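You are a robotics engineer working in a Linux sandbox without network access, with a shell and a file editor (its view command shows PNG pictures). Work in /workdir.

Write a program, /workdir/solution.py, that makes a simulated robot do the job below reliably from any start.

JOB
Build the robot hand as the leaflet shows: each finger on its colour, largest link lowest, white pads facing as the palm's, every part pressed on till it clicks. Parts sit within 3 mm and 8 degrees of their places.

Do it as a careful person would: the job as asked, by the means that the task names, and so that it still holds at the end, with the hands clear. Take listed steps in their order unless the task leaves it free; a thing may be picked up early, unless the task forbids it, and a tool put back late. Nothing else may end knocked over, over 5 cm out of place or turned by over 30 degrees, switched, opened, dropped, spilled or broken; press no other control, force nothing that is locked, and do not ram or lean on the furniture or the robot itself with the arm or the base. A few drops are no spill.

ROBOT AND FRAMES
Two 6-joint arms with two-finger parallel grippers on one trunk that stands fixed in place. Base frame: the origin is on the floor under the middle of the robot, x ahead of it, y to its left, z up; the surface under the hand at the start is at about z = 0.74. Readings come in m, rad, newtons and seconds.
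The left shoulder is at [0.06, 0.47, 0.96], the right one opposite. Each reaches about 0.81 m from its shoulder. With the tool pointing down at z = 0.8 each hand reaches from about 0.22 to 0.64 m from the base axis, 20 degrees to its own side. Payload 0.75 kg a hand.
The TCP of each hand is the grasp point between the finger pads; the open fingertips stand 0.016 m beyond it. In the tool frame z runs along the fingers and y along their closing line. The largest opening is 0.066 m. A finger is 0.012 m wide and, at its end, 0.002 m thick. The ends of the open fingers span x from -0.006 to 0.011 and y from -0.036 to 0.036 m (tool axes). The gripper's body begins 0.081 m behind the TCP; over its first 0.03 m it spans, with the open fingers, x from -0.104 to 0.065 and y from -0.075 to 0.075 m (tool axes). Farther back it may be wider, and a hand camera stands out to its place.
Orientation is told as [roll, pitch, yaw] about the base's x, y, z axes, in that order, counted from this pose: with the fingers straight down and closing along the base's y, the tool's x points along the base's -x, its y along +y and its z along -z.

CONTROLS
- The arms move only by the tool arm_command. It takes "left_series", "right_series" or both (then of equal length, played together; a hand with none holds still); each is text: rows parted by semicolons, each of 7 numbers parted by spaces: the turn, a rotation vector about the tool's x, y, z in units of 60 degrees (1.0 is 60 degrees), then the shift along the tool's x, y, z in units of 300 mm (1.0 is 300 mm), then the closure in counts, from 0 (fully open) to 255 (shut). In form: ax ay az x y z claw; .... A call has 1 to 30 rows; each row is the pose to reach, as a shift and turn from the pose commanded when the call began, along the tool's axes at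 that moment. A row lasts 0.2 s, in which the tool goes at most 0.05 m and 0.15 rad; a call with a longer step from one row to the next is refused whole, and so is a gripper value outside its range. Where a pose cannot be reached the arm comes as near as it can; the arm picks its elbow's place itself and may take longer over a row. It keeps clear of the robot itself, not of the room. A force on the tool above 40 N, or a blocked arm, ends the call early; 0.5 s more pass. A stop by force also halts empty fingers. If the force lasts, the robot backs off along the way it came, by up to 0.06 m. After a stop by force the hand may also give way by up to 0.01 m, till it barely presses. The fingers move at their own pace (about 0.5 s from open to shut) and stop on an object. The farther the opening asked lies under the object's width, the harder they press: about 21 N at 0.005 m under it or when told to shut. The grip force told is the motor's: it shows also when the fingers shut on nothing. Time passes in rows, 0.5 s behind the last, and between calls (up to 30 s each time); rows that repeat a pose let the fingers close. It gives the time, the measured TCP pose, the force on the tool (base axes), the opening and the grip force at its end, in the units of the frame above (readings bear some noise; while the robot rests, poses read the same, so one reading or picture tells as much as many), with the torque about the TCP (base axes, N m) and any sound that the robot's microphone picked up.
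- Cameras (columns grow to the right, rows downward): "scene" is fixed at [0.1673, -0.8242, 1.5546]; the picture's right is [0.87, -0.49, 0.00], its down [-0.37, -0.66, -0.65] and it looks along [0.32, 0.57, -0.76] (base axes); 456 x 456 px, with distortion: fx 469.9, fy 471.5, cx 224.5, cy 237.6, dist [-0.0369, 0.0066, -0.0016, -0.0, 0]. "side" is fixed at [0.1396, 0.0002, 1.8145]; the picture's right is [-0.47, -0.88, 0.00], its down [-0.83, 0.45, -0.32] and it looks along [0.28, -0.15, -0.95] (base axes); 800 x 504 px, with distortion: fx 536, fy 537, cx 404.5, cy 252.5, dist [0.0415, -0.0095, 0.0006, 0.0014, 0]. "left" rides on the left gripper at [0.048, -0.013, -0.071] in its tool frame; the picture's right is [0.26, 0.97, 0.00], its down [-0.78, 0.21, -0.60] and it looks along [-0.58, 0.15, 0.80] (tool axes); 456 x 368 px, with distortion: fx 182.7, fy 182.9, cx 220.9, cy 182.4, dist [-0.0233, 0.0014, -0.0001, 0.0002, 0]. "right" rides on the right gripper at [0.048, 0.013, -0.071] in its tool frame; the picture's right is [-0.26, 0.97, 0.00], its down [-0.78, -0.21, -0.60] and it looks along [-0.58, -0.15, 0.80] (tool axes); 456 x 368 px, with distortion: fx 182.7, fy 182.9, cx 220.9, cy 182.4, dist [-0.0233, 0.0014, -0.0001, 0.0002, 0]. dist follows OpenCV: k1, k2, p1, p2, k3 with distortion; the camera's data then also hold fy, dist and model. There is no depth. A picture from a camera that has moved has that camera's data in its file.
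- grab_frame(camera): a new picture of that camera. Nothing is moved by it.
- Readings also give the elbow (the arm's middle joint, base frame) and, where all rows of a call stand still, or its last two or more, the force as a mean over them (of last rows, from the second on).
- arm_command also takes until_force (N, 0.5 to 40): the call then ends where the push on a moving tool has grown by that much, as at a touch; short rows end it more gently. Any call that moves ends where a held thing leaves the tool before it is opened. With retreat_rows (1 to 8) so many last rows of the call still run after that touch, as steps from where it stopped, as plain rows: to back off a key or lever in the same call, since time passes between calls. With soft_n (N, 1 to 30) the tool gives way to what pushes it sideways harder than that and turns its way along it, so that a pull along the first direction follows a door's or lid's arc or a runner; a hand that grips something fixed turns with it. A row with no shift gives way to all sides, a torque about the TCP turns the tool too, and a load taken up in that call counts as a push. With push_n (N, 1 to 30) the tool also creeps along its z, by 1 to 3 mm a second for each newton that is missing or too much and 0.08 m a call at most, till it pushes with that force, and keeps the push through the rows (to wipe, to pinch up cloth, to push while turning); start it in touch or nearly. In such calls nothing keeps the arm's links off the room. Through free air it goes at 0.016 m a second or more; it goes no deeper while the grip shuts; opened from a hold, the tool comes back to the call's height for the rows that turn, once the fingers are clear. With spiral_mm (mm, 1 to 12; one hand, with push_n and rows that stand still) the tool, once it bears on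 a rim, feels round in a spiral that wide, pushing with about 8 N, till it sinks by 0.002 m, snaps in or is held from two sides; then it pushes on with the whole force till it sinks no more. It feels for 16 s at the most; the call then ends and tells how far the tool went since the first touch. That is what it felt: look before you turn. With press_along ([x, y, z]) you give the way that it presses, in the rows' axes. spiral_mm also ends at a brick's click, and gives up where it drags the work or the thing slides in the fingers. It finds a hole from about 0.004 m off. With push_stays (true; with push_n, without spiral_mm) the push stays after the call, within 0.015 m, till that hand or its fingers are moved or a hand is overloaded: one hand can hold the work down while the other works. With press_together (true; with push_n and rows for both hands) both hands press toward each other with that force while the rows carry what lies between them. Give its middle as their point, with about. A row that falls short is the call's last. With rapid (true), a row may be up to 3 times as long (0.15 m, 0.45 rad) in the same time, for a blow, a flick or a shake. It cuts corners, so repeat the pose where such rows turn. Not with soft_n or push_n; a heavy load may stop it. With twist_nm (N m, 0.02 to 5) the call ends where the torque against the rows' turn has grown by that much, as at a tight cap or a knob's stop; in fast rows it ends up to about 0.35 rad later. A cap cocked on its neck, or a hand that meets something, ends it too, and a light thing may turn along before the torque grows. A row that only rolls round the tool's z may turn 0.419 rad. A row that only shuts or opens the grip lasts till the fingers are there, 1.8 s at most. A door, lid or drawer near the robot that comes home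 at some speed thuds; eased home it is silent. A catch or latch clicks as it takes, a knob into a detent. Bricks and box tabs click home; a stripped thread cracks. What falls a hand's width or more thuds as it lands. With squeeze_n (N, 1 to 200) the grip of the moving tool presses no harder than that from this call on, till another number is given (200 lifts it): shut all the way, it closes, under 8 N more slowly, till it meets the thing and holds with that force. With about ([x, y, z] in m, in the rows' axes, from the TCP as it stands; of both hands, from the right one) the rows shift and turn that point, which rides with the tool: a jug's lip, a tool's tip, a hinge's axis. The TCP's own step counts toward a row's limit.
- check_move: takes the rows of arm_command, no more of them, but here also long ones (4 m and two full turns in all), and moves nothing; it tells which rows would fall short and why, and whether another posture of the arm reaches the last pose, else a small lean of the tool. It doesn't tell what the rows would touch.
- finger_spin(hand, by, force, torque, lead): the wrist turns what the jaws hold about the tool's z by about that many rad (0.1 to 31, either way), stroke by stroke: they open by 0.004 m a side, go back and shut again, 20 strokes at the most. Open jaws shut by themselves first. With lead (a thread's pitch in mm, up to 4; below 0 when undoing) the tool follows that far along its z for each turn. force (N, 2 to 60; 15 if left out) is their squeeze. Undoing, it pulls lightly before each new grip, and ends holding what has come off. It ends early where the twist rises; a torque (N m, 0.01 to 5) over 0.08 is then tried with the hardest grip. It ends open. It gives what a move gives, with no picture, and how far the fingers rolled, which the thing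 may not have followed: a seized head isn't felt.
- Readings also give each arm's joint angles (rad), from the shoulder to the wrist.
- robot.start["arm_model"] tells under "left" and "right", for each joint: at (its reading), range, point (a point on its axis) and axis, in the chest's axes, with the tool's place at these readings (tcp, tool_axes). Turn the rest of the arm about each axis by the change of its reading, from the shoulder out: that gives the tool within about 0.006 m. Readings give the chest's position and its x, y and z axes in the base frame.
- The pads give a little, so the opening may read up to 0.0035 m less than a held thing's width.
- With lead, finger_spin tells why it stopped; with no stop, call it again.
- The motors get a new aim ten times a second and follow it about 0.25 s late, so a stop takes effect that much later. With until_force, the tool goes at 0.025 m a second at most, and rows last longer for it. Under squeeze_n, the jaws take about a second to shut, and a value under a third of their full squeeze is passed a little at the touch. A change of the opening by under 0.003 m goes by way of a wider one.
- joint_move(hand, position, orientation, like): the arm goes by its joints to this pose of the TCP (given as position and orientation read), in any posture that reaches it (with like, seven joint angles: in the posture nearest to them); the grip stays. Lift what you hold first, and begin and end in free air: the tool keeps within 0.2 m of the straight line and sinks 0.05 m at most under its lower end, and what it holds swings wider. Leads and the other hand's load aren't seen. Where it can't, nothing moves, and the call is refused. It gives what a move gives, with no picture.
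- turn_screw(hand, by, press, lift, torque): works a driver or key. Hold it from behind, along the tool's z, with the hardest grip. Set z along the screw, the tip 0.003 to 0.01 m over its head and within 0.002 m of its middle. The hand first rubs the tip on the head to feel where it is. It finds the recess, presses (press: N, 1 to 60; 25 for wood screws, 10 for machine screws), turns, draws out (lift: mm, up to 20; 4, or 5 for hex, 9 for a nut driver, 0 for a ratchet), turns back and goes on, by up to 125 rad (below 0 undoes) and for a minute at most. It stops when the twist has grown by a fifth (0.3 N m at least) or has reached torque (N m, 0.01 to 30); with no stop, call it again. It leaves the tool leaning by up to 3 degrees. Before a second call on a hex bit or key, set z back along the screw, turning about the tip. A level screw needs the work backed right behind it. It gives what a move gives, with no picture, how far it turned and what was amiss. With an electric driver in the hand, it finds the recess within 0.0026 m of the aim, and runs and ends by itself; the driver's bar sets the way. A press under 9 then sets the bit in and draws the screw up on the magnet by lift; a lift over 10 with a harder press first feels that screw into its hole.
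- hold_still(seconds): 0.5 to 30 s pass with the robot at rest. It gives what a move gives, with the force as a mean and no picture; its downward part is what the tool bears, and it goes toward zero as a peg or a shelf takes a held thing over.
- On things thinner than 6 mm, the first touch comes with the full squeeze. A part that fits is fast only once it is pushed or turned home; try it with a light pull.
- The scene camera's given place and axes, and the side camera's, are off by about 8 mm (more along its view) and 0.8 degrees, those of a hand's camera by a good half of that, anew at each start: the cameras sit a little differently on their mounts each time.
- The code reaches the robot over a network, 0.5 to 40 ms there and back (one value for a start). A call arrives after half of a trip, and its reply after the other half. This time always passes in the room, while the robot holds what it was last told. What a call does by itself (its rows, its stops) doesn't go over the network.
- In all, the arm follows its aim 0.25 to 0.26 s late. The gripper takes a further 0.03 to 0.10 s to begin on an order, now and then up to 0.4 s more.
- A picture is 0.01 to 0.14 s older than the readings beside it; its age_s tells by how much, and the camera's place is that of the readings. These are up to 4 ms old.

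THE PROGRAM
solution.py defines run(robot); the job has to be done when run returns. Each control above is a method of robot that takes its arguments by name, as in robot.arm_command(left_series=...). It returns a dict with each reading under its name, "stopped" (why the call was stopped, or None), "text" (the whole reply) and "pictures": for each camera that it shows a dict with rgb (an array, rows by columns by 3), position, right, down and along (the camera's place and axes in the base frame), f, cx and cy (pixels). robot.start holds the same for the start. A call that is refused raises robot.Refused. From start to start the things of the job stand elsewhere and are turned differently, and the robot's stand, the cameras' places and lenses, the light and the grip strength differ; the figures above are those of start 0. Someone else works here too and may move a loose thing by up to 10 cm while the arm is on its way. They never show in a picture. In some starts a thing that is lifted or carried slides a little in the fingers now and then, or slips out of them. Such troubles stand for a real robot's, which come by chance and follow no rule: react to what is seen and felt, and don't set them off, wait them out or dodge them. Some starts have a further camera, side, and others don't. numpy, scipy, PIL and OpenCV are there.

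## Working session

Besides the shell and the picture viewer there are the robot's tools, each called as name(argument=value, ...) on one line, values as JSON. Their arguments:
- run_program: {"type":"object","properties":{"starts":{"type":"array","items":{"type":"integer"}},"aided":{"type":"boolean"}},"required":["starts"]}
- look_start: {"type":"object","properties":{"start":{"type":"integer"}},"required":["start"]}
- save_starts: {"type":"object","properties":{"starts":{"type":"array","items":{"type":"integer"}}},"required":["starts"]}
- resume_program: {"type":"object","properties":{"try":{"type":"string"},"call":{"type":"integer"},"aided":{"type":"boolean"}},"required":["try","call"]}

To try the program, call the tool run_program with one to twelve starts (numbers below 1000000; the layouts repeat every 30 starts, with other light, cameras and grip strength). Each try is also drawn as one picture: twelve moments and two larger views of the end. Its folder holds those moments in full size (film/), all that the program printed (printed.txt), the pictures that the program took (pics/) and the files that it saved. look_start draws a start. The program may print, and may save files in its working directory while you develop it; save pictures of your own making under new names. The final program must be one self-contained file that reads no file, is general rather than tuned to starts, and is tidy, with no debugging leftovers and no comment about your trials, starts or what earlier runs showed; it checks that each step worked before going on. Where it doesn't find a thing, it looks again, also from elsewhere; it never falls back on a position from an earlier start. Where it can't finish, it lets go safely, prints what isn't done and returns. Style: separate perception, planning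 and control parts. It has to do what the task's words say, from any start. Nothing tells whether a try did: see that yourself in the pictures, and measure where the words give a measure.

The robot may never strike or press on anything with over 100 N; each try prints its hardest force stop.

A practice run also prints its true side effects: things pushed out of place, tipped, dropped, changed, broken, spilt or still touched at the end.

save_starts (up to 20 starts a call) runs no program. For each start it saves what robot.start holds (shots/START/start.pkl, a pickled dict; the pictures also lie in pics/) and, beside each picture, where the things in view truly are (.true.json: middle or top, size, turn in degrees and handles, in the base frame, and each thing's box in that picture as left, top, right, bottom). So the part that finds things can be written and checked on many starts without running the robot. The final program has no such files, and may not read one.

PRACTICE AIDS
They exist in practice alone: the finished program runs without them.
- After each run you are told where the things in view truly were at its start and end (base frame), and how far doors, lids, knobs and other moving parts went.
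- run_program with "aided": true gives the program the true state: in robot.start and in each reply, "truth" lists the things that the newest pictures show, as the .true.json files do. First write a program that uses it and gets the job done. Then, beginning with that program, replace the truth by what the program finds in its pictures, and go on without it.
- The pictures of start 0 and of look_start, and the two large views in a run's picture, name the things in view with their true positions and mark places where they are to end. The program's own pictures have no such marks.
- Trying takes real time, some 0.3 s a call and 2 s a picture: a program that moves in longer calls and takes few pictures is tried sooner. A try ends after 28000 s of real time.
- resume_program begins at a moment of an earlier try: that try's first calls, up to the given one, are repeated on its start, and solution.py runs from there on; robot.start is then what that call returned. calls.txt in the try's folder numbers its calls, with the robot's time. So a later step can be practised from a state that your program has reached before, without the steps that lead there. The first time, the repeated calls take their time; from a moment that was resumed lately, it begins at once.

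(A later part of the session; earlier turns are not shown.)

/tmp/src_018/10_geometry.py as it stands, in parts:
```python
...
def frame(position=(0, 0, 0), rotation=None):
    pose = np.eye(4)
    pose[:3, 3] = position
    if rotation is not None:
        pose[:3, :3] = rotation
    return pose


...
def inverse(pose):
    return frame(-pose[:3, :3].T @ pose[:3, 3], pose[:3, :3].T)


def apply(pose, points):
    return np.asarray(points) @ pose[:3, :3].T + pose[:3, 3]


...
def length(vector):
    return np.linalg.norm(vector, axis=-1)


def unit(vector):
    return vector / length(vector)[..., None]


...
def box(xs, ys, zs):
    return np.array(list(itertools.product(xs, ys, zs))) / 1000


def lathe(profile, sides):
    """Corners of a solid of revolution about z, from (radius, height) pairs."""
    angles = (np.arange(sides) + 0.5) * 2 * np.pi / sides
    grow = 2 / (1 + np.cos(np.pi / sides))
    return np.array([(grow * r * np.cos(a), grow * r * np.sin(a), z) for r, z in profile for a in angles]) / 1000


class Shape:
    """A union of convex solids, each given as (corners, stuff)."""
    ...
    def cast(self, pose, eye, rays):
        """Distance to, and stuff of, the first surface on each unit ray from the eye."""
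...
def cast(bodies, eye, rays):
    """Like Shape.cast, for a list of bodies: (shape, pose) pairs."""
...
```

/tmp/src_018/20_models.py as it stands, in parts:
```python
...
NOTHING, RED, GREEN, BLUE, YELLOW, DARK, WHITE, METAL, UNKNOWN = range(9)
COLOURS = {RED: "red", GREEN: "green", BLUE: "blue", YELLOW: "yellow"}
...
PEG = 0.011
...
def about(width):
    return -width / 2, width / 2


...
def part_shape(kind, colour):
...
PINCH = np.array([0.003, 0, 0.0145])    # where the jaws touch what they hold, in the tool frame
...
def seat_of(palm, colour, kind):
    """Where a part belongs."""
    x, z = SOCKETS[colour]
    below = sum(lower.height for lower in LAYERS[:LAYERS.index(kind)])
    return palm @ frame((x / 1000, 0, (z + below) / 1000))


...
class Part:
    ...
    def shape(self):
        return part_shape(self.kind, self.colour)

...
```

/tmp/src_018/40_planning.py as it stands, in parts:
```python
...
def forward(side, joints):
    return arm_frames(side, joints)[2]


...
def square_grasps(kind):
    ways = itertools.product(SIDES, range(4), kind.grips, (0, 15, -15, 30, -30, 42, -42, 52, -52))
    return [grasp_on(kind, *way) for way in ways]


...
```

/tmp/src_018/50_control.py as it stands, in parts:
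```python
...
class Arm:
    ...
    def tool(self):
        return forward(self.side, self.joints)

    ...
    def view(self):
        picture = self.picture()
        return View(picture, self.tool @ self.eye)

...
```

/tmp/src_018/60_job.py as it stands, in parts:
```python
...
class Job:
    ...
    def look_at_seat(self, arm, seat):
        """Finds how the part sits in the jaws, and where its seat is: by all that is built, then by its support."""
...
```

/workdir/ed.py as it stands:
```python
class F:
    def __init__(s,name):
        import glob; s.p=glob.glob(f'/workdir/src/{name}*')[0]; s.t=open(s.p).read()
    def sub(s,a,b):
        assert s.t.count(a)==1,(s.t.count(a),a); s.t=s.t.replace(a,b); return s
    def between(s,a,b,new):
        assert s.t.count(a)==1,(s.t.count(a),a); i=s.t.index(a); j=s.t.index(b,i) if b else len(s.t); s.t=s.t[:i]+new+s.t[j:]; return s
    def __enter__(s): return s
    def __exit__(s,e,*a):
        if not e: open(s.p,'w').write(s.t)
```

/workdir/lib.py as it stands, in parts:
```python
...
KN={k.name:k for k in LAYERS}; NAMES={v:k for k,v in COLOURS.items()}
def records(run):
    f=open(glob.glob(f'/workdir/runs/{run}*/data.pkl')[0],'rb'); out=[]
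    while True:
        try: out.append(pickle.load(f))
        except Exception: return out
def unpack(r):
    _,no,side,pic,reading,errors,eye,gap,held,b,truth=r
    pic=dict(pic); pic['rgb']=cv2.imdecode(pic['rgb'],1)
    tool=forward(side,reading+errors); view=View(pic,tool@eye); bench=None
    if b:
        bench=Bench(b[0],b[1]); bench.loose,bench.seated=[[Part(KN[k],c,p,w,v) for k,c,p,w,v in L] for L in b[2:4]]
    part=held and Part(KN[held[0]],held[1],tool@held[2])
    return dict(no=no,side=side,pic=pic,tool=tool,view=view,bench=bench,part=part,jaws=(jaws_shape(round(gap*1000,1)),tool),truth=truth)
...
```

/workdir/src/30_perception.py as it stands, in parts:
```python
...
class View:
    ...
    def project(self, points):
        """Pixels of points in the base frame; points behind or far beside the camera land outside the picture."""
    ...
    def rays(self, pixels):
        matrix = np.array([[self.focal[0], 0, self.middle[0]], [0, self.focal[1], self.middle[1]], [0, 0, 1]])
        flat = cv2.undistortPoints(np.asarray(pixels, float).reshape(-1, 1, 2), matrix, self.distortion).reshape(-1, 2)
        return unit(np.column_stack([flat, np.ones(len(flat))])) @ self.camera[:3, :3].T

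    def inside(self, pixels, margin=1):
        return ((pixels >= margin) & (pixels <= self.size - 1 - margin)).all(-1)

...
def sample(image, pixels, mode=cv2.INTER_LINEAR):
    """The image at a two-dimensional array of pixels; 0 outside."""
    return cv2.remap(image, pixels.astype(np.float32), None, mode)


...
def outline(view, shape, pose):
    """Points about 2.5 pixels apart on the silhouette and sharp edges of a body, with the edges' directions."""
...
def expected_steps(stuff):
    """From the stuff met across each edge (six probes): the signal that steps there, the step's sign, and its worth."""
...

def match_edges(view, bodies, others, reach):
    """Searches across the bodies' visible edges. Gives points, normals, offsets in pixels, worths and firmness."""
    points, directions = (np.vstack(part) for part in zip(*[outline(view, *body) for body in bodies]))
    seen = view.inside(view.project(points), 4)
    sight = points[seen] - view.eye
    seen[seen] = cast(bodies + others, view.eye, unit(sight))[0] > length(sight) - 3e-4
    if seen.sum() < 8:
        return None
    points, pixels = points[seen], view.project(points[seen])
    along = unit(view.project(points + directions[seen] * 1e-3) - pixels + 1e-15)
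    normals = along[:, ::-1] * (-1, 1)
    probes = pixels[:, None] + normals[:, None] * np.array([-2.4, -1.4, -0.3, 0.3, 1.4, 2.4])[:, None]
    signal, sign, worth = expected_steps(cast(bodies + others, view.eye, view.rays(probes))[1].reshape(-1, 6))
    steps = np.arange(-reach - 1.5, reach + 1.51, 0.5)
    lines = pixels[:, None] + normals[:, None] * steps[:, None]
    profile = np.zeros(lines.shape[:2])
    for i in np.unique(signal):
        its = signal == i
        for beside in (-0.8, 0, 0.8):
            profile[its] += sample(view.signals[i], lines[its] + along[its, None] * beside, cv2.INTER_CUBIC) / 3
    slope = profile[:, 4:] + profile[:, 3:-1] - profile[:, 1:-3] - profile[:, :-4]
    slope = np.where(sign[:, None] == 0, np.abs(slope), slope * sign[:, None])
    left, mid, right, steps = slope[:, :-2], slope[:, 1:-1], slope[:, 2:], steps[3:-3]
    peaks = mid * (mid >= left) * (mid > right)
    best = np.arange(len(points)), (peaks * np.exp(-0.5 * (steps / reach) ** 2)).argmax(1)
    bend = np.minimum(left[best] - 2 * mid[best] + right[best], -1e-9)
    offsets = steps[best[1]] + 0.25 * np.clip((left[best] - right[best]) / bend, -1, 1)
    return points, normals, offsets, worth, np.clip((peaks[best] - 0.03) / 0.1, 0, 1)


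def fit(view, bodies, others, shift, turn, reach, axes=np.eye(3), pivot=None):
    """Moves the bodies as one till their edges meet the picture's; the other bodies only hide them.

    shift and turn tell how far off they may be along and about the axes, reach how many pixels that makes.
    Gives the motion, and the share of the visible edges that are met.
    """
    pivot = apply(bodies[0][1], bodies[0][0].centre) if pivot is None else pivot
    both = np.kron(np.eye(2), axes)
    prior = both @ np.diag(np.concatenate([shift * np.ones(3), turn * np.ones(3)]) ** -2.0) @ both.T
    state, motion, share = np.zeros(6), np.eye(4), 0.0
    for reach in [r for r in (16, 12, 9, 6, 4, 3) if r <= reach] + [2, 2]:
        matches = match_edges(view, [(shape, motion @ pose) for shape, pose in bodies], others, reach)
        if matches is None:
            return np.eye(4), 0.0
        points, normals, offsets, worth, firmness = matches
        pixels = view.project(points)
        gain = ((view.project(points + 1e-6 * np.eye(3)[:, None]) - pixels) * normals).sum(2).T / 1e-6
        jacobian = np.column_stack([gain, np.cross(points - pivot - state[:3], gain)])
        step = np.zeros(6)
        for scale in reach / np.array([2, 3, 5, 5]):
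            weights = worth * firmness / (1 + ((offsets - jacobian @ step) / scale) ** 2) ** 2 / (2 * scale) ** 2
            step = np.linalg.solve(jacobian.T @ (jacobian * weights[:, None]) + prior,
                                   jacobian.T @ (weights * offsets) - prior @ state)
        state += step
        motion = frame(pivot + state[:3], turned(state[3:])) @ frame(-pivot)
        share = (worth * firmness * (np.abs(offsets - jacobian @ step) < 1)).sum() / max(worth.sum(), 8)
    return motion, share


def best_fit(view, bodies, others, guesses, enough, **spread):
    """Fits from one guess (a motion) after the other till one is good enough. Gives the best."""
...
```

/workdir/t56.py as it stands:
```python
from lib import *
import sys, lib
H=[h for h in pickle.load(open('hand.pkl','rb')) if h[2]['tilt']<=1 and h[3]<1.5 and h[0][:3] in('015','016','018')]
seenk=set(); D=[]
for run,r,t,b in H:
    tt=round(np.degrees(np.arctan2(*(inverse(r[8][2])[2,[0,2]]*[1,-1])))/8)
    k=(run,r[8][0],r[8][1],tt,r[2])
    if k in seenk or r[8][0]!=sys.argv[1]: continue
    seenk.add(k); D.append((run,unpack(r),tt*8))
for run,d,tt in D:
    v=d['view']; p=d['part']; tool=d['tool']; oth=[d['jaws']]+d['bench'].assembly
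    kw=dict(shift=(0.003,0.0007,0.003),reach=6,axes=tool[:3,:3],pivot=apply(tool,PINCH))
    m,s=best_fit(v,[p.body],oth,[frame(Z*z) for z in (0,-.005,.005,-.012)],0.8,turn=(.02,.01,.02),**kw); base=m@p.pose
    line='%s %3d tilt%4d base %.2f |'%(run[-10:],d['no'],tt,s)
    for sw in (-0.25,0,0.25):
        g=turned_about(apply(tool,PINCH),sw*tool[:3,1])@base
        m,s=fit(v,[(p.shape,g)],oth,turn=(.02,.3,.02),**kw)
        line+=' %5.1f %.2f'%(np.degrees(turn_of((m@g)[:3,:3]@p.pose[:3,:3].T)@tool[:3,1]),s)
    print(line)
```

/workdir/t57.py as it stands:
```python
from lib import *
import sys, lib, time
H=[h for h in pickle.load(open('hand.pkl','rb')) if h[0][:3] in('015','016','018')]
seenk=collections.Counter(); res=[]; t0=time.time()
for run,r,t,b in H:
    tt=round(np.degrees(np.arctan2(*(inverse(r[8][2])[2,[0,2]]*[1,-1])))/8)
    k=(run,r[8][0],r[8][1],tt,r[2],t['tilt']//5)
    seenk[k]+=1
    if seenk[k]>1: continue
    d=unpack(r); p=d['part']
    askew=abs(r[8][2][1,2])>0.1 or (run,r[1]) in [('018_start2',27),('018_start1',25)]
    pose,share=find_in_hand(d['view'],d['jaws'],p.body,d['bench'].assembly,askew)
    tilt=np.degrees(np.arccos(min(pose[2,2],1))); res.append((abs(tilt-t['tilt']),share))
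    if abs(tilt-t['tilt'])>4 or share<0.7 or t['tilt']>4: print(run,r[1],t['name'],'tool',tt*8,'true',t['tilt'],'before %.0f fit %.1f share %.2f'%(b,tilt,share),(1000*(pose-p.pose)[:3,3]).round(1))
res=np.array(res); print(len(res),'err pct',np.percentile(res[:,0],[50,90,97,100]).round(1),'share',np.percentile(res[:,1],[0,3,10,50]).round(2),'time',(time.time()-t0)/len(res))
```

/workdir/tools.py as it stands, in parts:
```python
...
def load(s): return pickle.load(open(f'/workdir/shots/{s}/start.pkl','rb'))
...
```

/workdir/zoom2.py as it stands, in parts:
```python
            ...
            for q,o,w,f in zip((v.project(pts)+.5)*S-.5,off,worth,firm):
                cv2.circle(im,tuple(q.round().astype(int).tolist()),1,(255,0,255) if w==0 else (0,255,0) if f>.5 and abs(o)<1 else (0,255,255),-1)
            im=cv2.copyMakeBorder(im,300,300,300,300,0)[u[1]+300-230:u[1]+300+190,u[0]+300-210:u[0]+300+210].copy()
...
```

View /tmp/s.png

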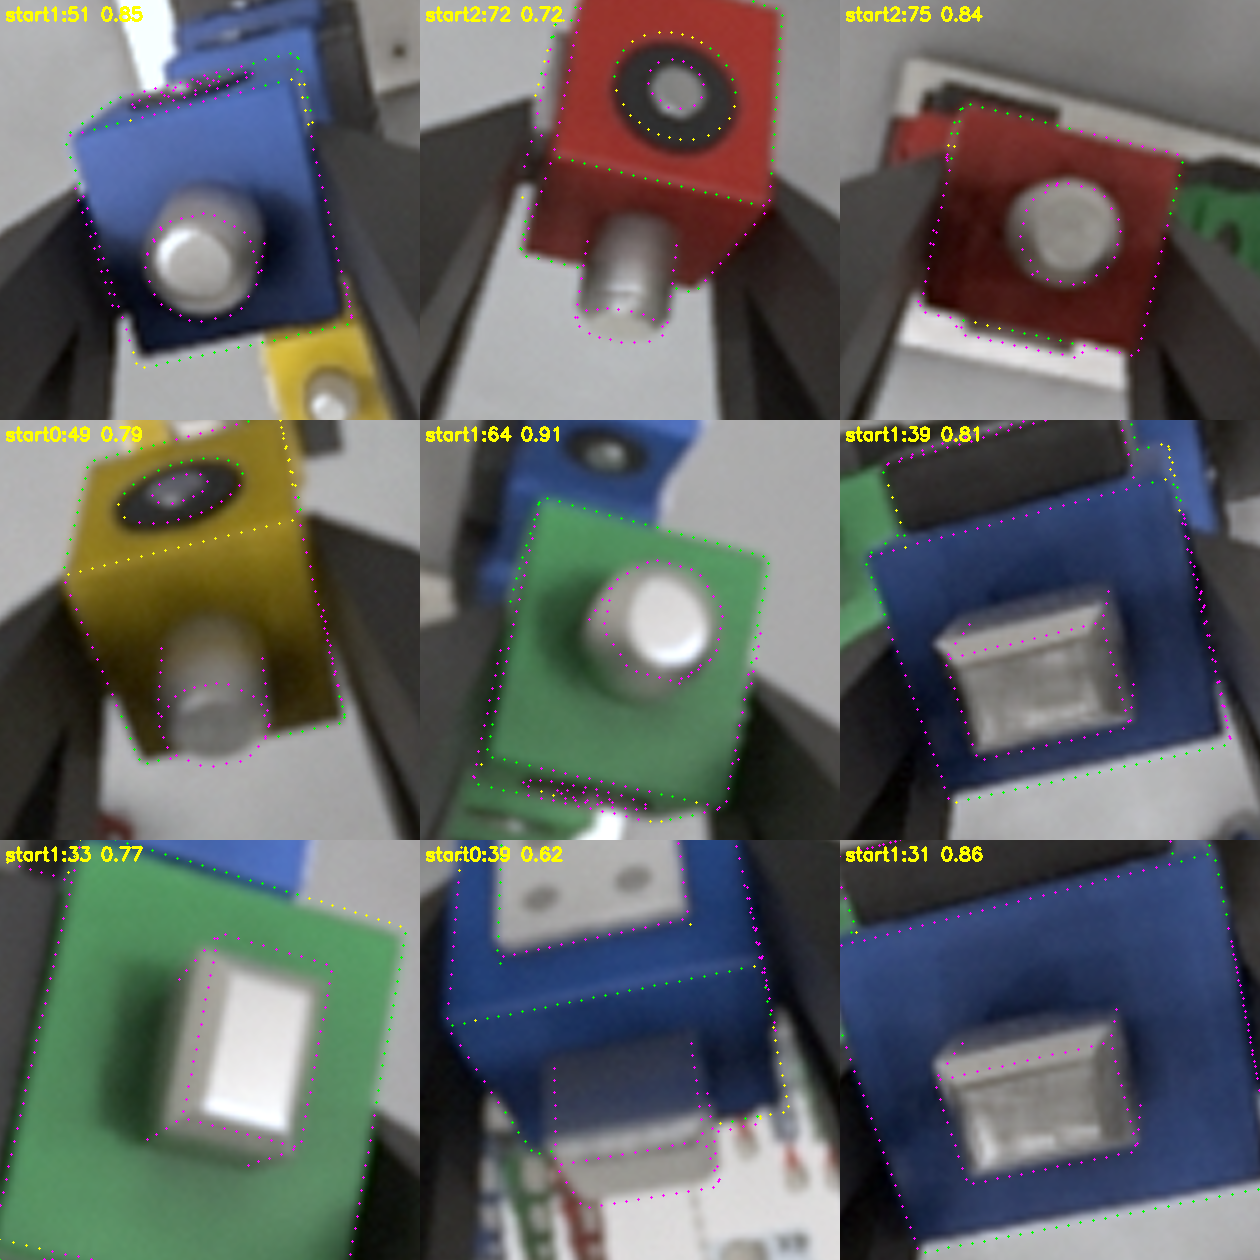

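```bash
cd /workdir && export OMP_NUM_THREADS=1; python - <<'E'
from ed import F
with F('30') as f:
    f.sub('''    worth[((stuff == METAL) | (stuff == UNKNOWN)).any(1)] = 0
''','''    worth[((stuff == METAL) | (stuff == UNKNOWN)).any(1) & ~ends & ~begins] = 0
''')
with F('20') as f:
    f.sub('''    ends = top - 1, top + PEG * 1000
    peg = box(*map(about, kind.peg), ends) if len(kind.peg) == 2 else lathe([(kind.peg[0] / 2, z) for z in ends], 8)
''','''    cuts = (0, top - 1), (0, top + PEG * 1000 - CHAMFER[0]), (CHAMFER[1], top + PEG * 1000)
    if len(kind.peg) == 2:
        peg = np.vstack([box(*[about(size - 2 * inset) for size in kind.peg], [z]) for inset, z in cuts])
    else:
        peg = lathe([(kind.peg[0] / 2 - inset, z) for inset, z in cuts], 12)
''')
    f.sub('''PEG = 0.011
''','''PEG, CHAMFER = 0.011, (2.5, 1.5)      # a peg's height; how high and how wide its chamfer is
''')
E
cat > t58.py <<'E'
# fits the dimensions of a kind to in-hand pictures
from lib import *
import sys, lib, time
name=sys.argv[1]; kind0=KN[name]
H=[h for h in pickle.load(open('hand.pkl','rb')) if h[2]['tilt']<=1 and h[3]<1.5 and h[0][:3] in('015','016','018') and h[1][8][0]==name]
seenk=set(); D=[]
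for run,r,t,b in H:
    tt=round(np.degrees(np.arctan2(*(inverse(r[8][2])[2,[0,2]]*[1,-1])))/8); k=(run,r[8][1],tt,r[2])
    if k in seenk: continue
    seenk.add(k); d=unpack(r); tool=d['tool']; p=d['part']
    d['kw']=dict(shift=(0.003,0.0007,0.003),axes=tool[:3,:3],pivot=apply(tool,PINCH),turn=(.02,.01,.02))
    d['oth']=[d['jaws']]+[b for b in d['bench'].assembly if length(b[1][:3,3]-p.centre)<0.12]
    m,s=best_fit(d['view'],[p.body],d['oth'],[frame(Z*z) for z in (0,-.005,.005,-.012)],0.8,reach=6,**d['kw']); d['pose']=m@p.pose; D.append(d)
D=D[::max(1,len(D)//24)][:26]
def make(x):
    lib.CHAMFER=(x['ch'],x['cw']); part_shape.cache_clear()
    return dataclasses.replace(kind0,width=x['w'],depth=x['d'],disc=(x['dr'],x['dz']),peg=(x['pw'],x['pd'])[:len(kind0.peg)],pad=(x['padw'],x['pad0'],x['pad1']))
def score(x,keep=False):
    k=make(x); tot=[]
    for d in D:
        sh=part_shape(k,d['part'].colour); m,s=fit(d['view'],[(sh,d['pose'])],d['oth'],reach=2,**d['kw'])
        pts,nr,off,w,f=match_edges(d['view'],[(sh,m@d['pose'])],d['oth'],2)
        tot.append((w*f*np.exp(-.5*(off/.6)**2)).sum()/w.sum())
        if keep: d['pose']=m@d['pose']
    return np.mean(tot)
x=dict(w=kind0.width,d=kind0.depth,dr=kind0.disc[0],dz=kind0.disc[1],pw=kind0.peg[0],pd=kind0.peg[-1],ch=CHAMFER[0],cw=CHAMFER[1],padw=kind0.pad[0],pad0=kind0.pad[1],pad1=kind0.pad[2])
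best=score(x,True); print(len(D),best)
for step in (0.6,0.3,0.3):
    for k in ['pw','pd','ch','cw','dr','dz','w','d','padw','pad1']:
        if k=='pd' and len(kind0.peg)==1: continue
        a,b=[score({**x,k:x[k]+s*step}) for s in (-1,1)]
        bend=a+b-2*best; dx=np.clip(-(b-a)/2/bend,-1.5,1.5) if bend<0 else np.sign(b-a)*1.2
        y={**x,k:round(x[k]+dx*step,2)}; s=score(y)
        if s>best+0.0005: x=y; best=score(x,True)
    print(name,'%.3f'%best,{k:float(v) for k,v in x.items()},flush=True)
E
(python t58.py "short link" > /tmp/a.txt 2>&1; python t58.py "knuckle" >> /tmp/a.txt 2>&1) & python t58.py "long link"; wait; cat /tmp/a.txt
```

```text
26 0.6656289342018303
long link 0.748 {'w': 28.07, 'd': 24.88, 'dr': 7.97, 'dz': 24.55, 'pw': 13.72, 'pd': 9.72, 'ch': 1.78, 'cw': 2.22, 'padw': 16.78, 'pad0': 5.0, 'pad1': 30.28}
long link 0.764 {'w': 28.07, 'd': 24.88, 'dr': 7.97, 'dz': 24.55, 'pw': 14.08, 'pd': 10.17, 'ch': 1.89, 'cw': 2.22, 'padw': 16.78, 'pad0': 5.0, 'pad1': 30.28}
long link 0.764 {'w': 28.07, 'd': 24.88, 'dr': 7.97, 'dz': 24.55, 'pw': 14.08, 'pd': 10.17, 'ch': 1.89, 'cw': 2.22, 'padw': 16.78, 'pad0': 5.0, 'pad1': 30.28}
26 0.70458068702577
short link 0.753 {'w': 24.19, 'd': 22.02, 'dr': 6.5, 'dz': 13.99, 'pw': 10.22, 'pd': 9.5, 'ch': 1.87, 'cw': 1.5, 'padw': 13.28, 'pad0': 5.0, 'pad1': 19.28}
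short link 0.770 {'w': 24.27, 'd': 22.05, 'dr': 6.95, 'dz': 14.35, 'pw': 10.22, 'pd': 9.5, 'ch': 1.83, 'cw': 1.95, 'padw': 12.83, 'pad0': 5.0, 'pad1': 19.28}
short link 0.774 {'w': 24.27, 'd': 22.05, 'dr': 6.95, 'dz': 14.7, 'pw': 10.22, 'pd': 9.5, 'ch': 1.83, 'cw': 1.95, 'padw': 12.83, 'pad0': 5.0, 'pad1': 18.92}
26 0.7412061434042554
knuckle 0.784 {'w': 35.14, 'd': 29.92, 'dr': 9.3, 'dz': 33.0, 'pw': 14.0, 'pd': 9.72, 'ch': 1.6, 'cw': 2.22, 'padw': 24.0, 'pad0': 6.0, 'pad1': 40.0}
knuckle 0.785 {'w': 35.14, 'd': 29.92, 'dr': 9.3, 'dz': 33.0, 'pw': 14.0, 'pd': 9.91, 'ch': 1.6, 'cw': 2.22, 'padw': 24.0, 'pad0': 6.0, 'pad1': 40.0}
knuckle 0.785 {'w': 35.14, 'd': 29.92, 'dr': 9.3, 'dz': 33.0, 'pw': 14.0, 'pd': 9.91, 'ch': 1.6, 'cw': 2.22, 'padw': 24.0, 'pad0': 6.0, 'pad1': 40.0}
```

```bash
cd /workdir && export OMP_NUM_THREADS=1; python - <<'E'
from ed import F
with F('20') as f:
    f.between('''PEG, CHAMFER''','''LINKS = (''','''PEG = 0.011


@dataclass(frozen=True)
class Kind:
    """A kind of part. Its frame lies in the middle of its foot: z up, the pad on -y, the motor on +y."""
    name: str
    width: float
    depth: float
    height: float
    grips: tuple = (0.58, 0.76)     # at what shares of its height it is held, the better first


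KNUCKLE = Kind("knuckle", 35, 30, 46)
LONG_LINK = Kind("long link", 28, 25, 36)
SHORT_LINK = Kind("short link", 24, 22, 25)
FINGERTIP = Kind("fingertip", 24, 24, 30, (0.4, 0.52))
''')
    f.between('''@functools.cache
def part_shape''','''@functools.cache
def palm_shape''','''def peg_corners(foot, is_round=False):
    """A chamfered peg that stands at this height."""
    cuts = (0, foot - 1), (0, foot + PEG * 1000 - 1.8), (2.1, foot + PEG * 1000)
    if is_round:
        return lathe([(5 - inset, z) for inset, z in cuts], 12)
    return np.vstack([box(about(14 - 2 * inset), about(10 - 2 * inset), [z]) for inset, z in cuts])


@functools.cache
def part_shape(kind, colour):
    if kind is FINGERTIP:
        radius = kind.width / 2
        dome = [(radius * np.cos(a), kind.height - radius + radius * np.sin(a))
                for a in np.radians([0, 22, 45, 66, 84])]
        return Shape([(lathe([(radius, 0)] + dome, 16), WHITE)])
    back, top, hinge = kind.depth / 2, kind.height, 0.32 * kind.depth
    solids = [(box(about(kind.width), about(kind.depth), (0, top)), colour),
              (box(about(kind.width - 11.2), (-back - 2, -back + 1), (6, top - 6)), WHITE),
              (peg_corners(top, kind is SHORT_LINK), METAL)]
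    for radius, width, sides, stuff in ((hinge, 0.4, 12, DARK), (hinge * 0.44, 0.6, 6, METAL)):
        disc = lathe([(radius, x) for x in about(kind.width + width)], sides)[:, [2, 0, 1]]
        solids.append((disc + Z * (top - hinge - 3.4) / 1000, stuff))
    if kind is not SHORT_LINK:
        solids.append((box(about(kind.width - 6.5), (back - 1, back + 7), (11, top - 3)), DARK))
    return Shape(solids)


''')
    f.sub('''(box((x - 7, x + 7), about(9), (z - 1, z + PEG * 1000)), METAL)]''','''(peg_corners(z) + X * x / 1000, METAL)]''')
E
python t56.py "short link" > /tmp/a.txt & python t57.py; wait; cat /tmp/a.txt | awk '{printf "%s%s", $0, (NR%2? "   ||  ":"\n")}' | sed 's/_start/_/g; s/  */ /g'
```

```text
016_start0 46 yellow short link tool 0 true 34 before 0 fit 34.6 share 0.82 [-0.1 -5.9  9.7]
016_start0 47 yellow short link tool 0 true 41 before 0 fit 41.2 share 0.96 [ 0.3 -8.6 10.4]
016_start0 48 yellow short link tool 0 true 29 before 0 fit 26.8 share 0.48 [  0.6 -13.8   4.5]
016_start0 51 yellow short link tool 0 true 90 before 0 fit 0.3 share 0.73 [-0.3  1.1 -0.9]
016_start0 57 yellow short link tool 16 true 90 before 0 fit 24.2 share 0.75 [-0.9 -9.4  0.4]
016_start0 66 yellow short link tool 0 true 95 before 0 fit 0.3 share 0.59 [-0.1  0.1  4.4]
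016_start0 75 yellow short link tool -16 true 91 before 0 fit 0.3 share 0.64 [-0.   0.9 -0.3]
016_start0 101 yellow short link tool -16 true 89 before 0 fit 0.2 share 0.65 [0.5 2.5 2. ]
016_start0 107 yellow short link tool 16 true 89 before 0 fit 0.8 share 0.79 [-0.2 -0.4  1. ]
016_start0 159 yellow short link tool 32 true 90 before 0 fit 10.7 share 0.81 [-0.6 -3.  -2.9]
016_start0 163 yellow short link tool 32 true 89 before 0 fit 0.2 share 0.61 [-0.8  0.2  1.3]
016_start1 37 blue long link tool 16 true 1 before 0 fit 0.3 share 0.62 [-0.1 -0.1  1.6]
016_start1 45 blue short link tool 16 true 0 before 0 fit 3.7 share 0.66 [ 0.1 -1.1  3.7]
018_start0 49 yellow short link tool 0 true 0 before 0 fit 0.3 share 0.67 [-0.3  0.6  0. ]
018_start1 25 fingertip tool -24 true 6 before 0 fit 5.9 share 0.96 [-1.6 -0.2  0.7]
018_start1 39 blue long link tool 16 true 0 before 0 fit 0.5 share 0.68 [-0.3 -0.4  2.6]
018_start1 51 blue short link tool 16 true 0 before 0 fit 19.8 share 0.66 [-1.2 -6.9  2.6]
018_start1 52 blue short link tool 32 true 14 before 0 fit 0.1 share 0.57 [ 0.3  0.1 -1. ]
018_start1 56 blue short link tool 24 true 12 before 0 fit 0.2 share 0.55 [ 0.   0.1 -0.5]
018_start2 27 blue short link tool -32 true 10 before 0 fit 12.5 share 0.76 [-2.4  5.   0.9]
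018_start2 28 blue short link tool -32 true 1 before 0 fit 0.3 share 0.67 [ 0.3  0.6 -0.5]
018_start2 66 red short link tool -56 true 12 before 1 fit 9.7 share 0.93 [-2.2  1.7  0.6]
018_start2 73 red short link tool -40 true 11 before 0 fit 9.7 share 0.87 [-0.   1.7  0.9]
018_start3 50 blue long link tool 16 true 1 before 0 fit 0.7 share 0.65 [-0.3 -0.   2.5]
018_start3 53 green long link tool 32 true 1 before 0 fit 0.4 share 0.56 [-0.6  0.1  1.3]
018_start3 81 fingertip tool -32 true 18 before 0 fit 19.0 share 0.92 [-1.9  3.3  1.2]
159 err pct [ 0.6  1.7 88.3 94.7] share [0.48 0.6  0.72 0.89] time 0.8507809668966809
016_0 45 tilt 0 base 0.72 | -1.1 0.72 -1.0 0.72 -0.7 0.72 || 016_1 20 tilt -32 base 0.97 | -0.7 0.98 -0.6 0.98 0.3 0.98
016_1 43 tilt 0 base 0.87 | 0.6 0.88 0.7 0.87 0.7 0.87 || 016_1 45 tilt 16 base 0.51 | -7.5 0.34 0.3 0.50 4.1 0.49
016_1 47 tilt 40 base 0.85 | -0.3 0.85 -0.3 0.85 -0.2 0.85 || 016_1 50 tilt 32 base 0.92 | -0.5 0.92 -0.5 0.92 8.7 0.79
016_2 53 tilt -16 base 0.98 | 0.5 0.98 0.5 0.98 0.5 0.98 || 016_2 55 tilt -16 base 0.94 | 0.1 0.96 0.1 0.96 0.2 0.96
016_2 57 tilt 32 base 0.91 | 0.6 0.90 0.6 0.90 10.4 0.73 || 016_2 59 tilt 0 base 0.93 | 0.8 0.94 0.9 0.95 1.0 0.96
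016_2 65 tilt -32 base 0.95 | -0.4 0.94 -0.4 0.94 -0.3 0.94 || 016_2 67 tilt 32 base 0.83 | -0.8 0.87 -0.9 0.85 8.4 0.79
016_3 45 tilt 0 base 0.92 | 0.6 0.93 0.8 0.93 0.8 0.93 || 016_3 47 tilt -16 base 0.95 | 0.9 0.97 1.0 0.96 1.0 0.97
016_3 49 tilt -40 base 0.74 | 0.2 0.73 0.8 0.73 10.1 0.70 || 016_3 53 tilt 40 base 0.93 | 0.6 0.93 0.6 0.93 8.0 0.45
016_3 55 tilt 40 base 0.92 | -0.3 0.91 -0.3 0.91 6.2 0.91 || 018_0 49 tilt 0 base 0.67 | -0.6 0.68 -0.1 0.67 0.5 0.68
018_0 54 tilt -16 base 0.97 | 0.9 0.96 0.9 0.96 0.9 0.96 || 018_0 56 tilt -16 base 0.85 | 0.0 0.84 0.2 0.86 0.2 0.86
018_0 58 tilt 0 base 0.76 | 0.3 0.77 0.4 0.77 0.5 0.77 || 018_0 60 tilt 0 base 0.89 | -0.3 0.89 -0.2 0.89 0.0 0.91
018_1 46 tilt 32 base 0.97 | -5.0 0.83 0.4 0.99 1.2 0.89 || 018_1 49 tilt 0 base 0.93 | 0.7 0.95 0.7 0.95 0.8 0.95
018_1 51 tilt 16 base 0.50 | -5.9 0.56 -1.6 0.53 16.9 0.38 || 018_1 62 tilt -16 base 0.90 | -5.3 0.73 0.1 0.86 0.1 0.86
018_1 64 tilt 40 base 0.86 | -0.2 0.83 -0.2 0.84 -0.2 0.84 || 018_1 66 tilt 32 base 0.87 | -5.2 0.73 0.7 0.86 7.8 0.74
018_2 28 tilt -32 base 0.68 | -1.6 0.69 -1.5 0.70 7.0 0.61 || 018_2 55 tilt -16 base 0.97 | 0.2 0.97 0.3 0.97 0.3 0.97
018_2 58 tilt -16 base 0.97 | 0.4 0.97 0.4 0.97 0.4 0.97 || 018_2 63 tilt 32 base 0.89 | 0.8 0.89 0.8 0.89 9.6 0.75
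018_2 68 tilt -32 base 0.98 | 1.0 0.98 1.2 0.98 1.2 0.98 || 018_2 75 tilt 32 base 0.82 | 0.3 0.82 0.4 0.82 7.9 0.70
018_3 57 tilt 0 base 0.93 | -0.0 0.93 0.6 0.93 0.6 0.93 || 018_3 59 tilt -16 base 0.97 | 1.0 0.98 1.0 0.98 1.1 0.98
018_3 61 tilt 32 base 0.85 | -8.5 0.66 0.5 0.84 7.0 0.70 || 018_3 65 tilt 40 base 0.98 | -0.1 0.92 0.1 0.98 5.9 0.89
```

```bash
cd /workdir && export OMP_NUM_THREADS=1; sed -i 's/(0,255,0) if f>.5 and abs(o)<1 else (0,255,255)/(0,255,0) if f>.7 and abs(o)<1 else (0,255,255) if abs(o)<1 else (0,0,255)/' zoom2.py; python zoom2.py 018_start1:51 016_start1:45 018_start0:49 018_start3:53 018_start3:50 018_start2:28
```

```text
(no output)
```

View /tmp/s.png

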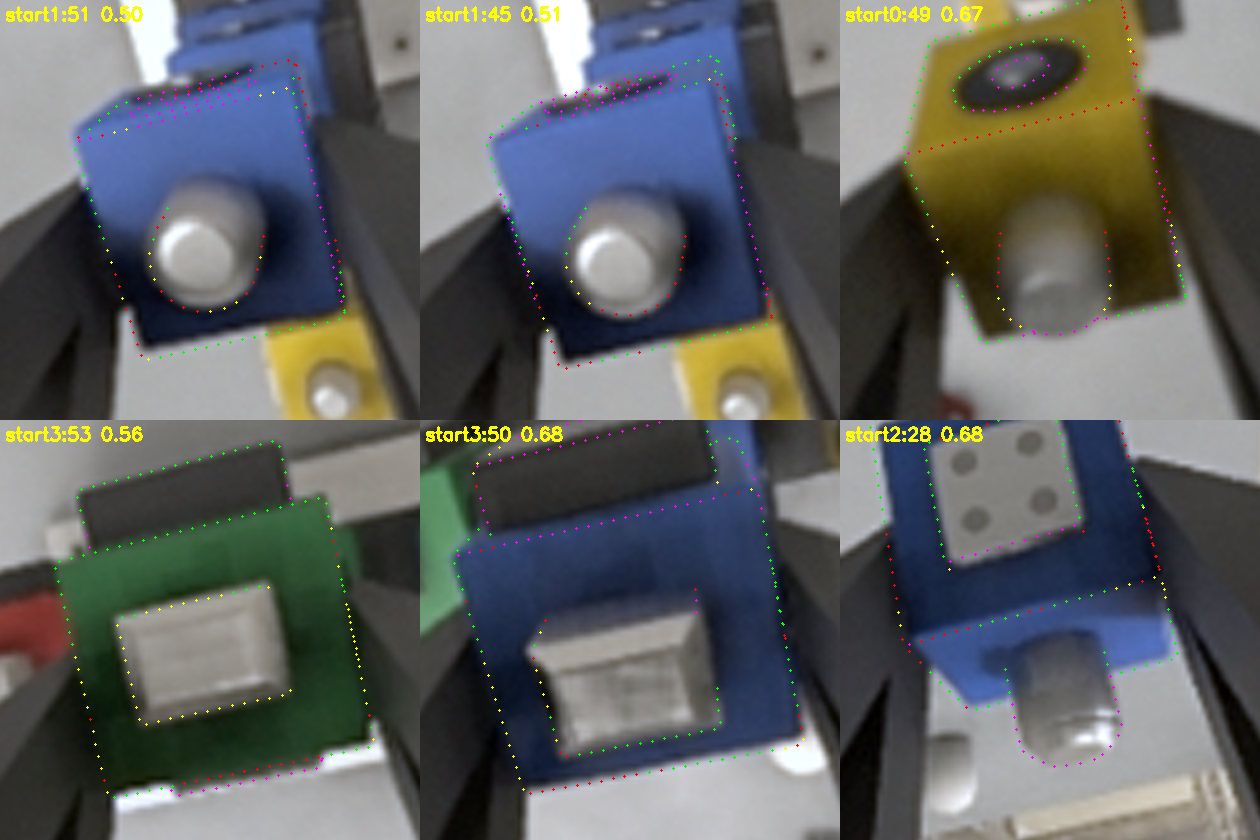

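```bash
cd /workdir && export OMP_NUM_THREADS=1; python - <<'E'
from ed import F
with F('30') as f:
    f.between('''def match_edges(''','''def fit(view''','''def edge_slopes(view, lines, normals, signal, sign):
    """How steeply the picture steps, in the way that is expected, at each pixel of the lines across the edges.

    A colour in deep shade gives a faint signal, so a step in brightness adds to it where the colour's share ends.
    """
    def slopes(image, its):
        along = normals[its, None, ::-1] * (-1, 1)
        profile = sum(sample(image, lines[its] + along * beside, cv2.INTER_CUBIC) for beside in (-0.8, 0, 0.8)) / 3
        return profile[:, 4:] + profile[:, 3:-1] - profile[:, 1:-3] - profile[:, :-4]

    slope = np.zeros((len(lines), lines.shape[1] - 4))
    for i in np.unique(signal):
        its = signal == i
        step, way = slopes(view.signals[i], its), sign[its, None]
        slope[its] = np.where(way == 0, np.abs(step), step * way)
        if i in COLOURS:
            before, after = (sample(view.shares[i], lines[its, 2:-2] + normals[its, None] * far) for far in (-2, 2))
            slope[its] += 0.3 * np.abs(slopes(view.signals[0], its)) * np.clip(way * (after - before), 0, 1)
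    return slope


def match_edges(view, bodies, others, reach):
    """Searches across the bodies' visible edges. Gives points, normals, offsets in pixels, worths and firmness."""
    points, directions = (np.vstack(part) for part in zip(*[outline(view, *body) for body in bodies]))
    seen = view.inside(view.project(points), 4)
    sight = points[seen] - view.eye
    seen[seen] = cast(bodies + others, view.eye, unit(sight))[0] > length(sight) - 3e-4
    if seen.sum() < 8:
        return None
    points, pixels = points[seen], view.project(points[seen])
    normals = unit(view.project(points + directions[seen] * 1e-3) - pixels + 1e-15)[:, ::-1] * (-1, 1)
    probes = pixels[:, None] + normals[:, None] * np.array([-2.4, -1.4, -0.3, 0.3, 1.4, 2.4])[:, None]
    signal, sign, worth = expected_steps(cast(bodies + others, view.eye, view.rays(probes))[1].reshape(-1, 6))
    steps = np.arange(-reach - 1.5, reach + 1.51, 0.5)
    slope = edge_slopes(view, pixels[:, None] + normals[:, None] * steps[:, None], normals, signal, sign)
    left, mid, right, steps = slope[:, :-2], slope[:, 1:-1], slope[:, 2:], steps[3:-3]
    peaks = mid * (mid >= left) * (mid > right)
    best = np.arange(len(points)), (peaks * np.exp(-0.5 * (steps / reach) ** 2)).argmax(1)
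    bend = np.minimum(left[best] - 2 * mid[best] + right[best], -1e-9)
    offsets = steps[best[1]] + 0.25 * np.clip((left[best] - right[best]) / bend, -1, 1)
    return points, normals, offsets, worth, np.clip((peaks[best] - 0.03) / 0.1, 0, 1)


''')
E
python t56.py "short link" > /tmp/a.txt & python t57.py | grep -v "016_start0"; wait; cat /tmp/a.txt | awk '{printf "%s%s", $0, (NR%2? "   ||  ":"\n")}' | sed 's/_start/_/g; s/  */ /g'; cat t53.py
```

```text
016_start1 45 blue short link tool 16 true 0 before 0 fit 0.8 share 0.65 [-0.1  0.1  1.9]
018_start1 25 fingertip tool -24 true 6 before 0 fit 5.9 share 0.96 [-1.6 -0.2  0.7]
018_start1 51 blue short link tool 16 true 0 before 0 fit 0.8 share 0.61 [-0.   1.2  0.8]
018_start1 52 blue short link tool 32 true 14 before 0 fit 14.4 share 0.73 [ 0.2  5.8 -1.5]
018_start1 56 blue short link tool 24 true 12 before 0 fit 12.5 share 0.69 [-0.2  4.9 -2.3]
018_start2 27 blue short link tool -32 true 10 before 0 fit 10.3 share 0.83 [-2.2  2.2  1.5]
018_start2 66 red short link tool -56 true 12 before 1 fit 10.1 share 0.93 [-2.5  1.9  0.6]
018_start2 73 red short link tool -40 true 11 before 0 fit 9.8 share 0.90 [-0.1  2.4  0.6]
018_start3 81 fingertip tool -32 true 18 before 0 fit 20.9 share 0.90 [-2.6  4.   1.5]
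159 err pct [ 0.5  1.1 88.2 94.6] share [0.39 0.65 0.79 0.92] time 0.6621367091652732
016_0 45 tilt 0 base 0.76 | -0.3 0.77 -0.1 0.77 0.3 0.75 || 016_1 20 tilt -32 base 0.97 | -0.5 0.98 -0.3 0.97 0.0 0.97
016_1 43 tilt 0 base 0.92 | 0.7 0.93 0.7 0.93 0.8 0.92 || 016_1 45 tilt 16 base 0.62 | 0.9 0.66 1.1 0.66 3.1 0.66
016_1 47 tilt 40 base 0.86 | -0.6 0.86 -0.3 0.84 -0.3 0.86 || 016_1 50 tilt 32 base 0.87 | -0.4 0.87 -0.4 0.87 3.6 0.78
016_2 53 tilt -16 base 0.98 | 0.6 0.98 0.6 0.98 0.6 0.98 || 016_2 55 tilt -16 base 0.93 | -0.1 0.91 -0.0 0.91 -0.0 0.91
016_2 57 tilt 32 base 0.95 | 0.4 0.94 0.4 0.94 10.5 0.76 || 016_2 59 tilt 0 base 0.97 | 0.9 0.97 0.9 0.97 0.9 0.97
016_2 65 tilt -32 base 0.94 | -0.5 0.91 -0.4 0.91 -0.4 0.91 || 016_2 67 tilt 32 base 0.84 | -6.2 0.68 -0.5 0.85 8.4 0.78
016_3 45 tilt 0 base 0.93 | 0.4 0.95 0.8 0.95 0.8 0.95 || 016_3 47 tilt -16 base 0.94 | 0.8 0.95 0.9 0.95 0.9 0.94
016_3 49 tilt -40 base 0.88 | 1.1 0.87 1.2 0.87 1.2 0.87 || 016_3 53 tilt 40 base 0.96 | 0.3 0.96 0.3 0.96 7.8 0.47
016_3 55 tilt 40 base 0.92 | -0.2 0.92 -0.2 0.92 -0.1 0.92 || 018_0 49 tilt 0 base 0.74 | 0.2 0.74 0.3 0.74 1.7 0.81
018_0 54 tilt -16 base 0.95 | 0.7 0.96 0.7 0.96 0.8 0.96 || 018_0 56 tilt -16 base 0.95 | 0.4 0.95 0.4 0.95 0.4 0.95
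018_0 58 tilt 0 base 0.84 | 0.6 0.86 0.8 0.86 0.8 0.86 || 018_0 60 tilt 0 base 0.90 | 0.2 0.93 0.7 0.95 0.8 0.95
018_1 46 tilt 32 base 1.00 | -5.6 0.80 0.3 1.00 10.3 0.64 || 018_1 49 tilt 0 base 0.94 | 0.8 0.95 0.9 0.95 0.9 0.96
018_1 51 tilt 16 base 0.60 | -6.6 0.56 3.0 0.64 3.2 0.63 || 018_1 62 tilt -16 base 0.92 | 1.5 0.93 1.6 0.94 1.6 0.94
018_1 64 tilt 40 base 0.91 | -0.9 0.91 -0.7 0.91 -0.5 0.86 || 018_1 66 tilt 32 base 0.84 | -5.1 0.70 0.7 0.84 3.7 0.77
018_2 28 tilt -32 base 0.86 | 0.2 0.85 0.3 0.85 0.4 0.86 || 018_2 55 tilt -16 base 0.97 | 0.3 0.97 0.4 0.97 0.4 0.97
018_2 58 tilt -16 base 0.96 | 0.1 0.96 0.2 0.96 0.2 0.97 || 018_2 63 tilt 32 base 0.95 | 0.6 0.95 0.7 0.95 6.6 0.74
018_2 68 tilt -32 base 0.95 | 0.8 0.96 0.9 0.96 0.9 0.96 || 018_2 75 tilt 32 base 0.79 | -0.1 0.78 -0.0 0.78 0.1 0.79
018_3 57 tilt 0 base 0.94 | 0.4 0.94 0.6 0.95 0.6 0.95 || 018_3 59 tilt -16 base 0.96 | 0.6 0.96 0.7 0.96 0.7 0.96
018_3 61 tilt 32 base 0.94 | 0.8 0.93 1.2 0.92 6.3 0.81 || 018_3 65 tilt 40 base 0.95 | -0.6 0.86 -0.3 0.90 3.9 0.91
# aim error at the click, in the frame of the sight ray
from lib import *
import sys,re
np.set_printoptions(precision=1,suppress=True,linewidth=200)
allr=collections.defaultdict(list)
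for run in sys.argv[1:]:
  for d_ in sorted(glob.glob(f'runs/{run}*')):
    name=d_.split('/')[1]; R={r[1]:r for r in records(name) if r[0]=='pic'}
    for l in open(d_+'/log.txt'):
        if ' flatten ' in l:
            no=int(l.split()[3][1:]); v=np.array([float(x) for x in re.findall(r'-?\d+\.\d*',l.split('flatten')[1])][:3]); r=R[no]
            tool=forward(r[2],r[4]+r[5]); eye=(tool@r[6])[:3,3]; foot=(tool@r[8][2])[:3,3]; ray=unit(foot-eye); h=unit(ray*(1,1,0)); 
            allr[r[8][0],r[2]].append((v@h,v@np.cross(Z,h),v[2],v[0],v[1],np.degrees(np.arccos(-ray[2]))))
for k,v in sorted(allr.items()): v=np.array(v); print(k,len(v),'along,across,z,x,y,slope mean',v.mean(0),'sd',v.std(0))
```

```bash
cd /workdir && export OMP_NUM_THREADS=1; cat > t59.py <<'E'
# replays look_at_seat at the last picture before each click; residual of the tool at the flatten press
from lib import *
import sys,re,lib
np.set_printoptions(precision=1,suppress=True,linewidth=200)
notes={}
def nt(tag,*a): notes[tag]=a
lib.note=nt
allr=collections.defaultdict(list)
for run in sys.argv[1:]:
  for d_ in sorted(glob.glob(f'runs/{run}*')):
    R=records(d_[5:]); last=None; npress=0
    for i,r in enumerate(R):
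        if r[0]=='pic': last=r
        if r[0]=='move' and any('snap' in x for x in r[-1]) and last[8]:
            nxt=[x for x in R[i+1:i+4] if x[0]=='move'][0]
            d=unpack(last); p=d['part']; b=d['bench']
            class A(Arm):
                def __init__(s): pass
                def view(s): return d['view']
            a=A(); a.side=last[2]; a.reading=last[4]; a.errors=last[5]; a.eye=last[6]; a.gap=last[7]; a.part=p; a.held=last[8][2]; a.grasp=square_grasps(p.kind)[0]
            j=Job.__new__(Job); j.bench=b; j.sightings=[]
            seat=min([seat_of(b.palm,c,p.kind) for c in COLOURS],key=lambda s:length((s-p.pose)[:2,3])); notes.clear()
            seen=j.look_at_seat(a,seat); seen=seen[0] if isinstance(seen,tuple) else seen
            v=1000*((forward(a.side,nxt[4]+a.errors)@a.held)[:3,3]-seen[:3,3])
            ray=unit((a.tool@a.held)[:3,3]-d['view'].eye); h=unit(ray*(1,1,0))
            allr[p.kind.name].append((v@h,v@np.cross(Z,h),v[2],v[0],v[1],np.degrees(np.arccos(-ray[2])),100*notes['assembly'][0],100*notes.get('support',[1])[0],length(notes.get('support',[0,np.zeros(3)])[1])))
for k,v in sorted(allr.items()): v=np.array(v); print(k,len(v),'along,across,z,x,y,slope,asm,sup,|sup| mean',v.mean(0),'sd',v.std(0),'max',np.sort(length(v[:,:2]))[-3:])
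E
python t53.py 018 | cut -c1-160; python t59.py 018 & python t59.py 016 015 > /tmp/a.txt; wait; cat /tmp/a.txt
```

```text
('fingertip', 'left') 5 along,across,z,x,y,slope mean [-0.   0.3  0.7 -0.2 -0.1 37.5] sd [ 1.7  1.1  0.9  1.3  1.5 22.5]
('fingertip', 'right') 10 along,across,z,x,y,slope mean [ 0.1 -0.4  0.1  0.6  0.1 32.4] sd [ 0.9  1.3  1.1  1.5  0.6 12.4]
('knuckle', 'left') 2 along,across,z,x,y,slope mean [-0.1 -0.6 -0.1 -0.7  0.3 29.2] sd [ 0.5  0.   0.8  0.   0.2 16.6]
('knuckle', 'right') 14 along,across,z,x,y,slope mean [ 0.   0.2  0.   0.  -0.3 27.2] sd [ 0.5  0.4  0.9  0.5  0.3 14. ]
('long link', 'right') 16 along,across,z,x,y,slope mean [-0.2  0.2  0.2 -0.1 -0.1 20.7] sd [ 0.8  0.6  1.1  0.6  0.8 11.6]
('short link', 'left') 3 along,across,z,x,y,slope mean [-0.3  0.2  0.8  0.2  0.6 11.1] sd [0.7 1.4 1.1 1.4 0.6 2.9]
('short link', 'right') 13 along,across,z,x,y,slope mean [ 0.2 -0.1 -0.3  0.2  0.2 26.3] sd [ 0.5  0.9  0.9  0.6  0.7 14.4]
fingertip 15 along,across,z,x,y,slope,asm,sup,|sup| mean [-0.3 -0.2  0.8  0.1  0.1 34.2 75.5 80.6  1. ] sd [ 1.7  1.2  1.5  2.   0.7 16.6  8.5 25.2  1.1] max [2.9 4.2 4.4]
knuckle 16 along,across,z,x,y,slope,asm,sup,|sup| mean [ -0.2  -0.1   0.1  -0.1   0.3  27.4  91.8 100.    0. ] sd [ 1.1  0.4  0.8  0.5  1.  14.5  6.2  0.   0. ] max [0.8 0.9 4.2]
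long link 16 along,across,z,x,y,slope,asm,sup,|sup| mean [ 0.2  0.3 -0.2 -0.4 -0.  20.6 86.6 77.4  0.9] sd [ 1.2  1.2  0.6  1.5  0.8 11.6  7.  27.1  1.1] max [1.8 3.9 4.3]
short link 16 along,across,z,x,y,slope,asm,sup,|sup| mean [ 0.1 -0.1 -0.1  0.1  0.4 23.5 78.6 73.7  1.1] sd [ 0.9  0.9  1.8  0.9  0.8 14.4  8.  27.   1.4] max [1.5 1.6 3.2]
fingertip 6 along,across,z,x,y,slope,asm,sup,|sup| mean [-0.2 -0.1  0.7  0.  -0.2 36.4 78.1 88.3  1.2] sd [ 1.7  0.6  1.   1.6  0.7 19.8  7.7 10.4  1.1] max [1.7 2.2 3.3]
knuckle 16 along,across,z,x,y,slope,asm,sup,|sup| mean [  0.1   0.    0.1  -0.1   0.2  21.7  90.6 100.    0. ] sd [ 0.6  0.7  1.8  0.7  0.6 13.4  6.2  0.   0. ] max [1.4 1.6 1.8]
long link 16 along,across,z,x,y,slope,asm,sup,|sup| mean [-0.1  0.2 -0.3 -0.3  0.2 24.8 84.1 80.3  0.7] sd [ 0.9  0.8  0.6  0.5  1.1 13.1  6.1 29.3  0.8] max [1.8 1.9 2.1]
short link 10 along,across,z,x,y,slope,asm,sup,|sup| mean [ 0.1  0.1 -0.6 -0.7  0.3 23.1 85.5 80.9  0.5] sd [ 0.8  1.   1.   0.7  0.7 18.   4.8 27.2  0.5] max [1.3 2.  2.2]
```

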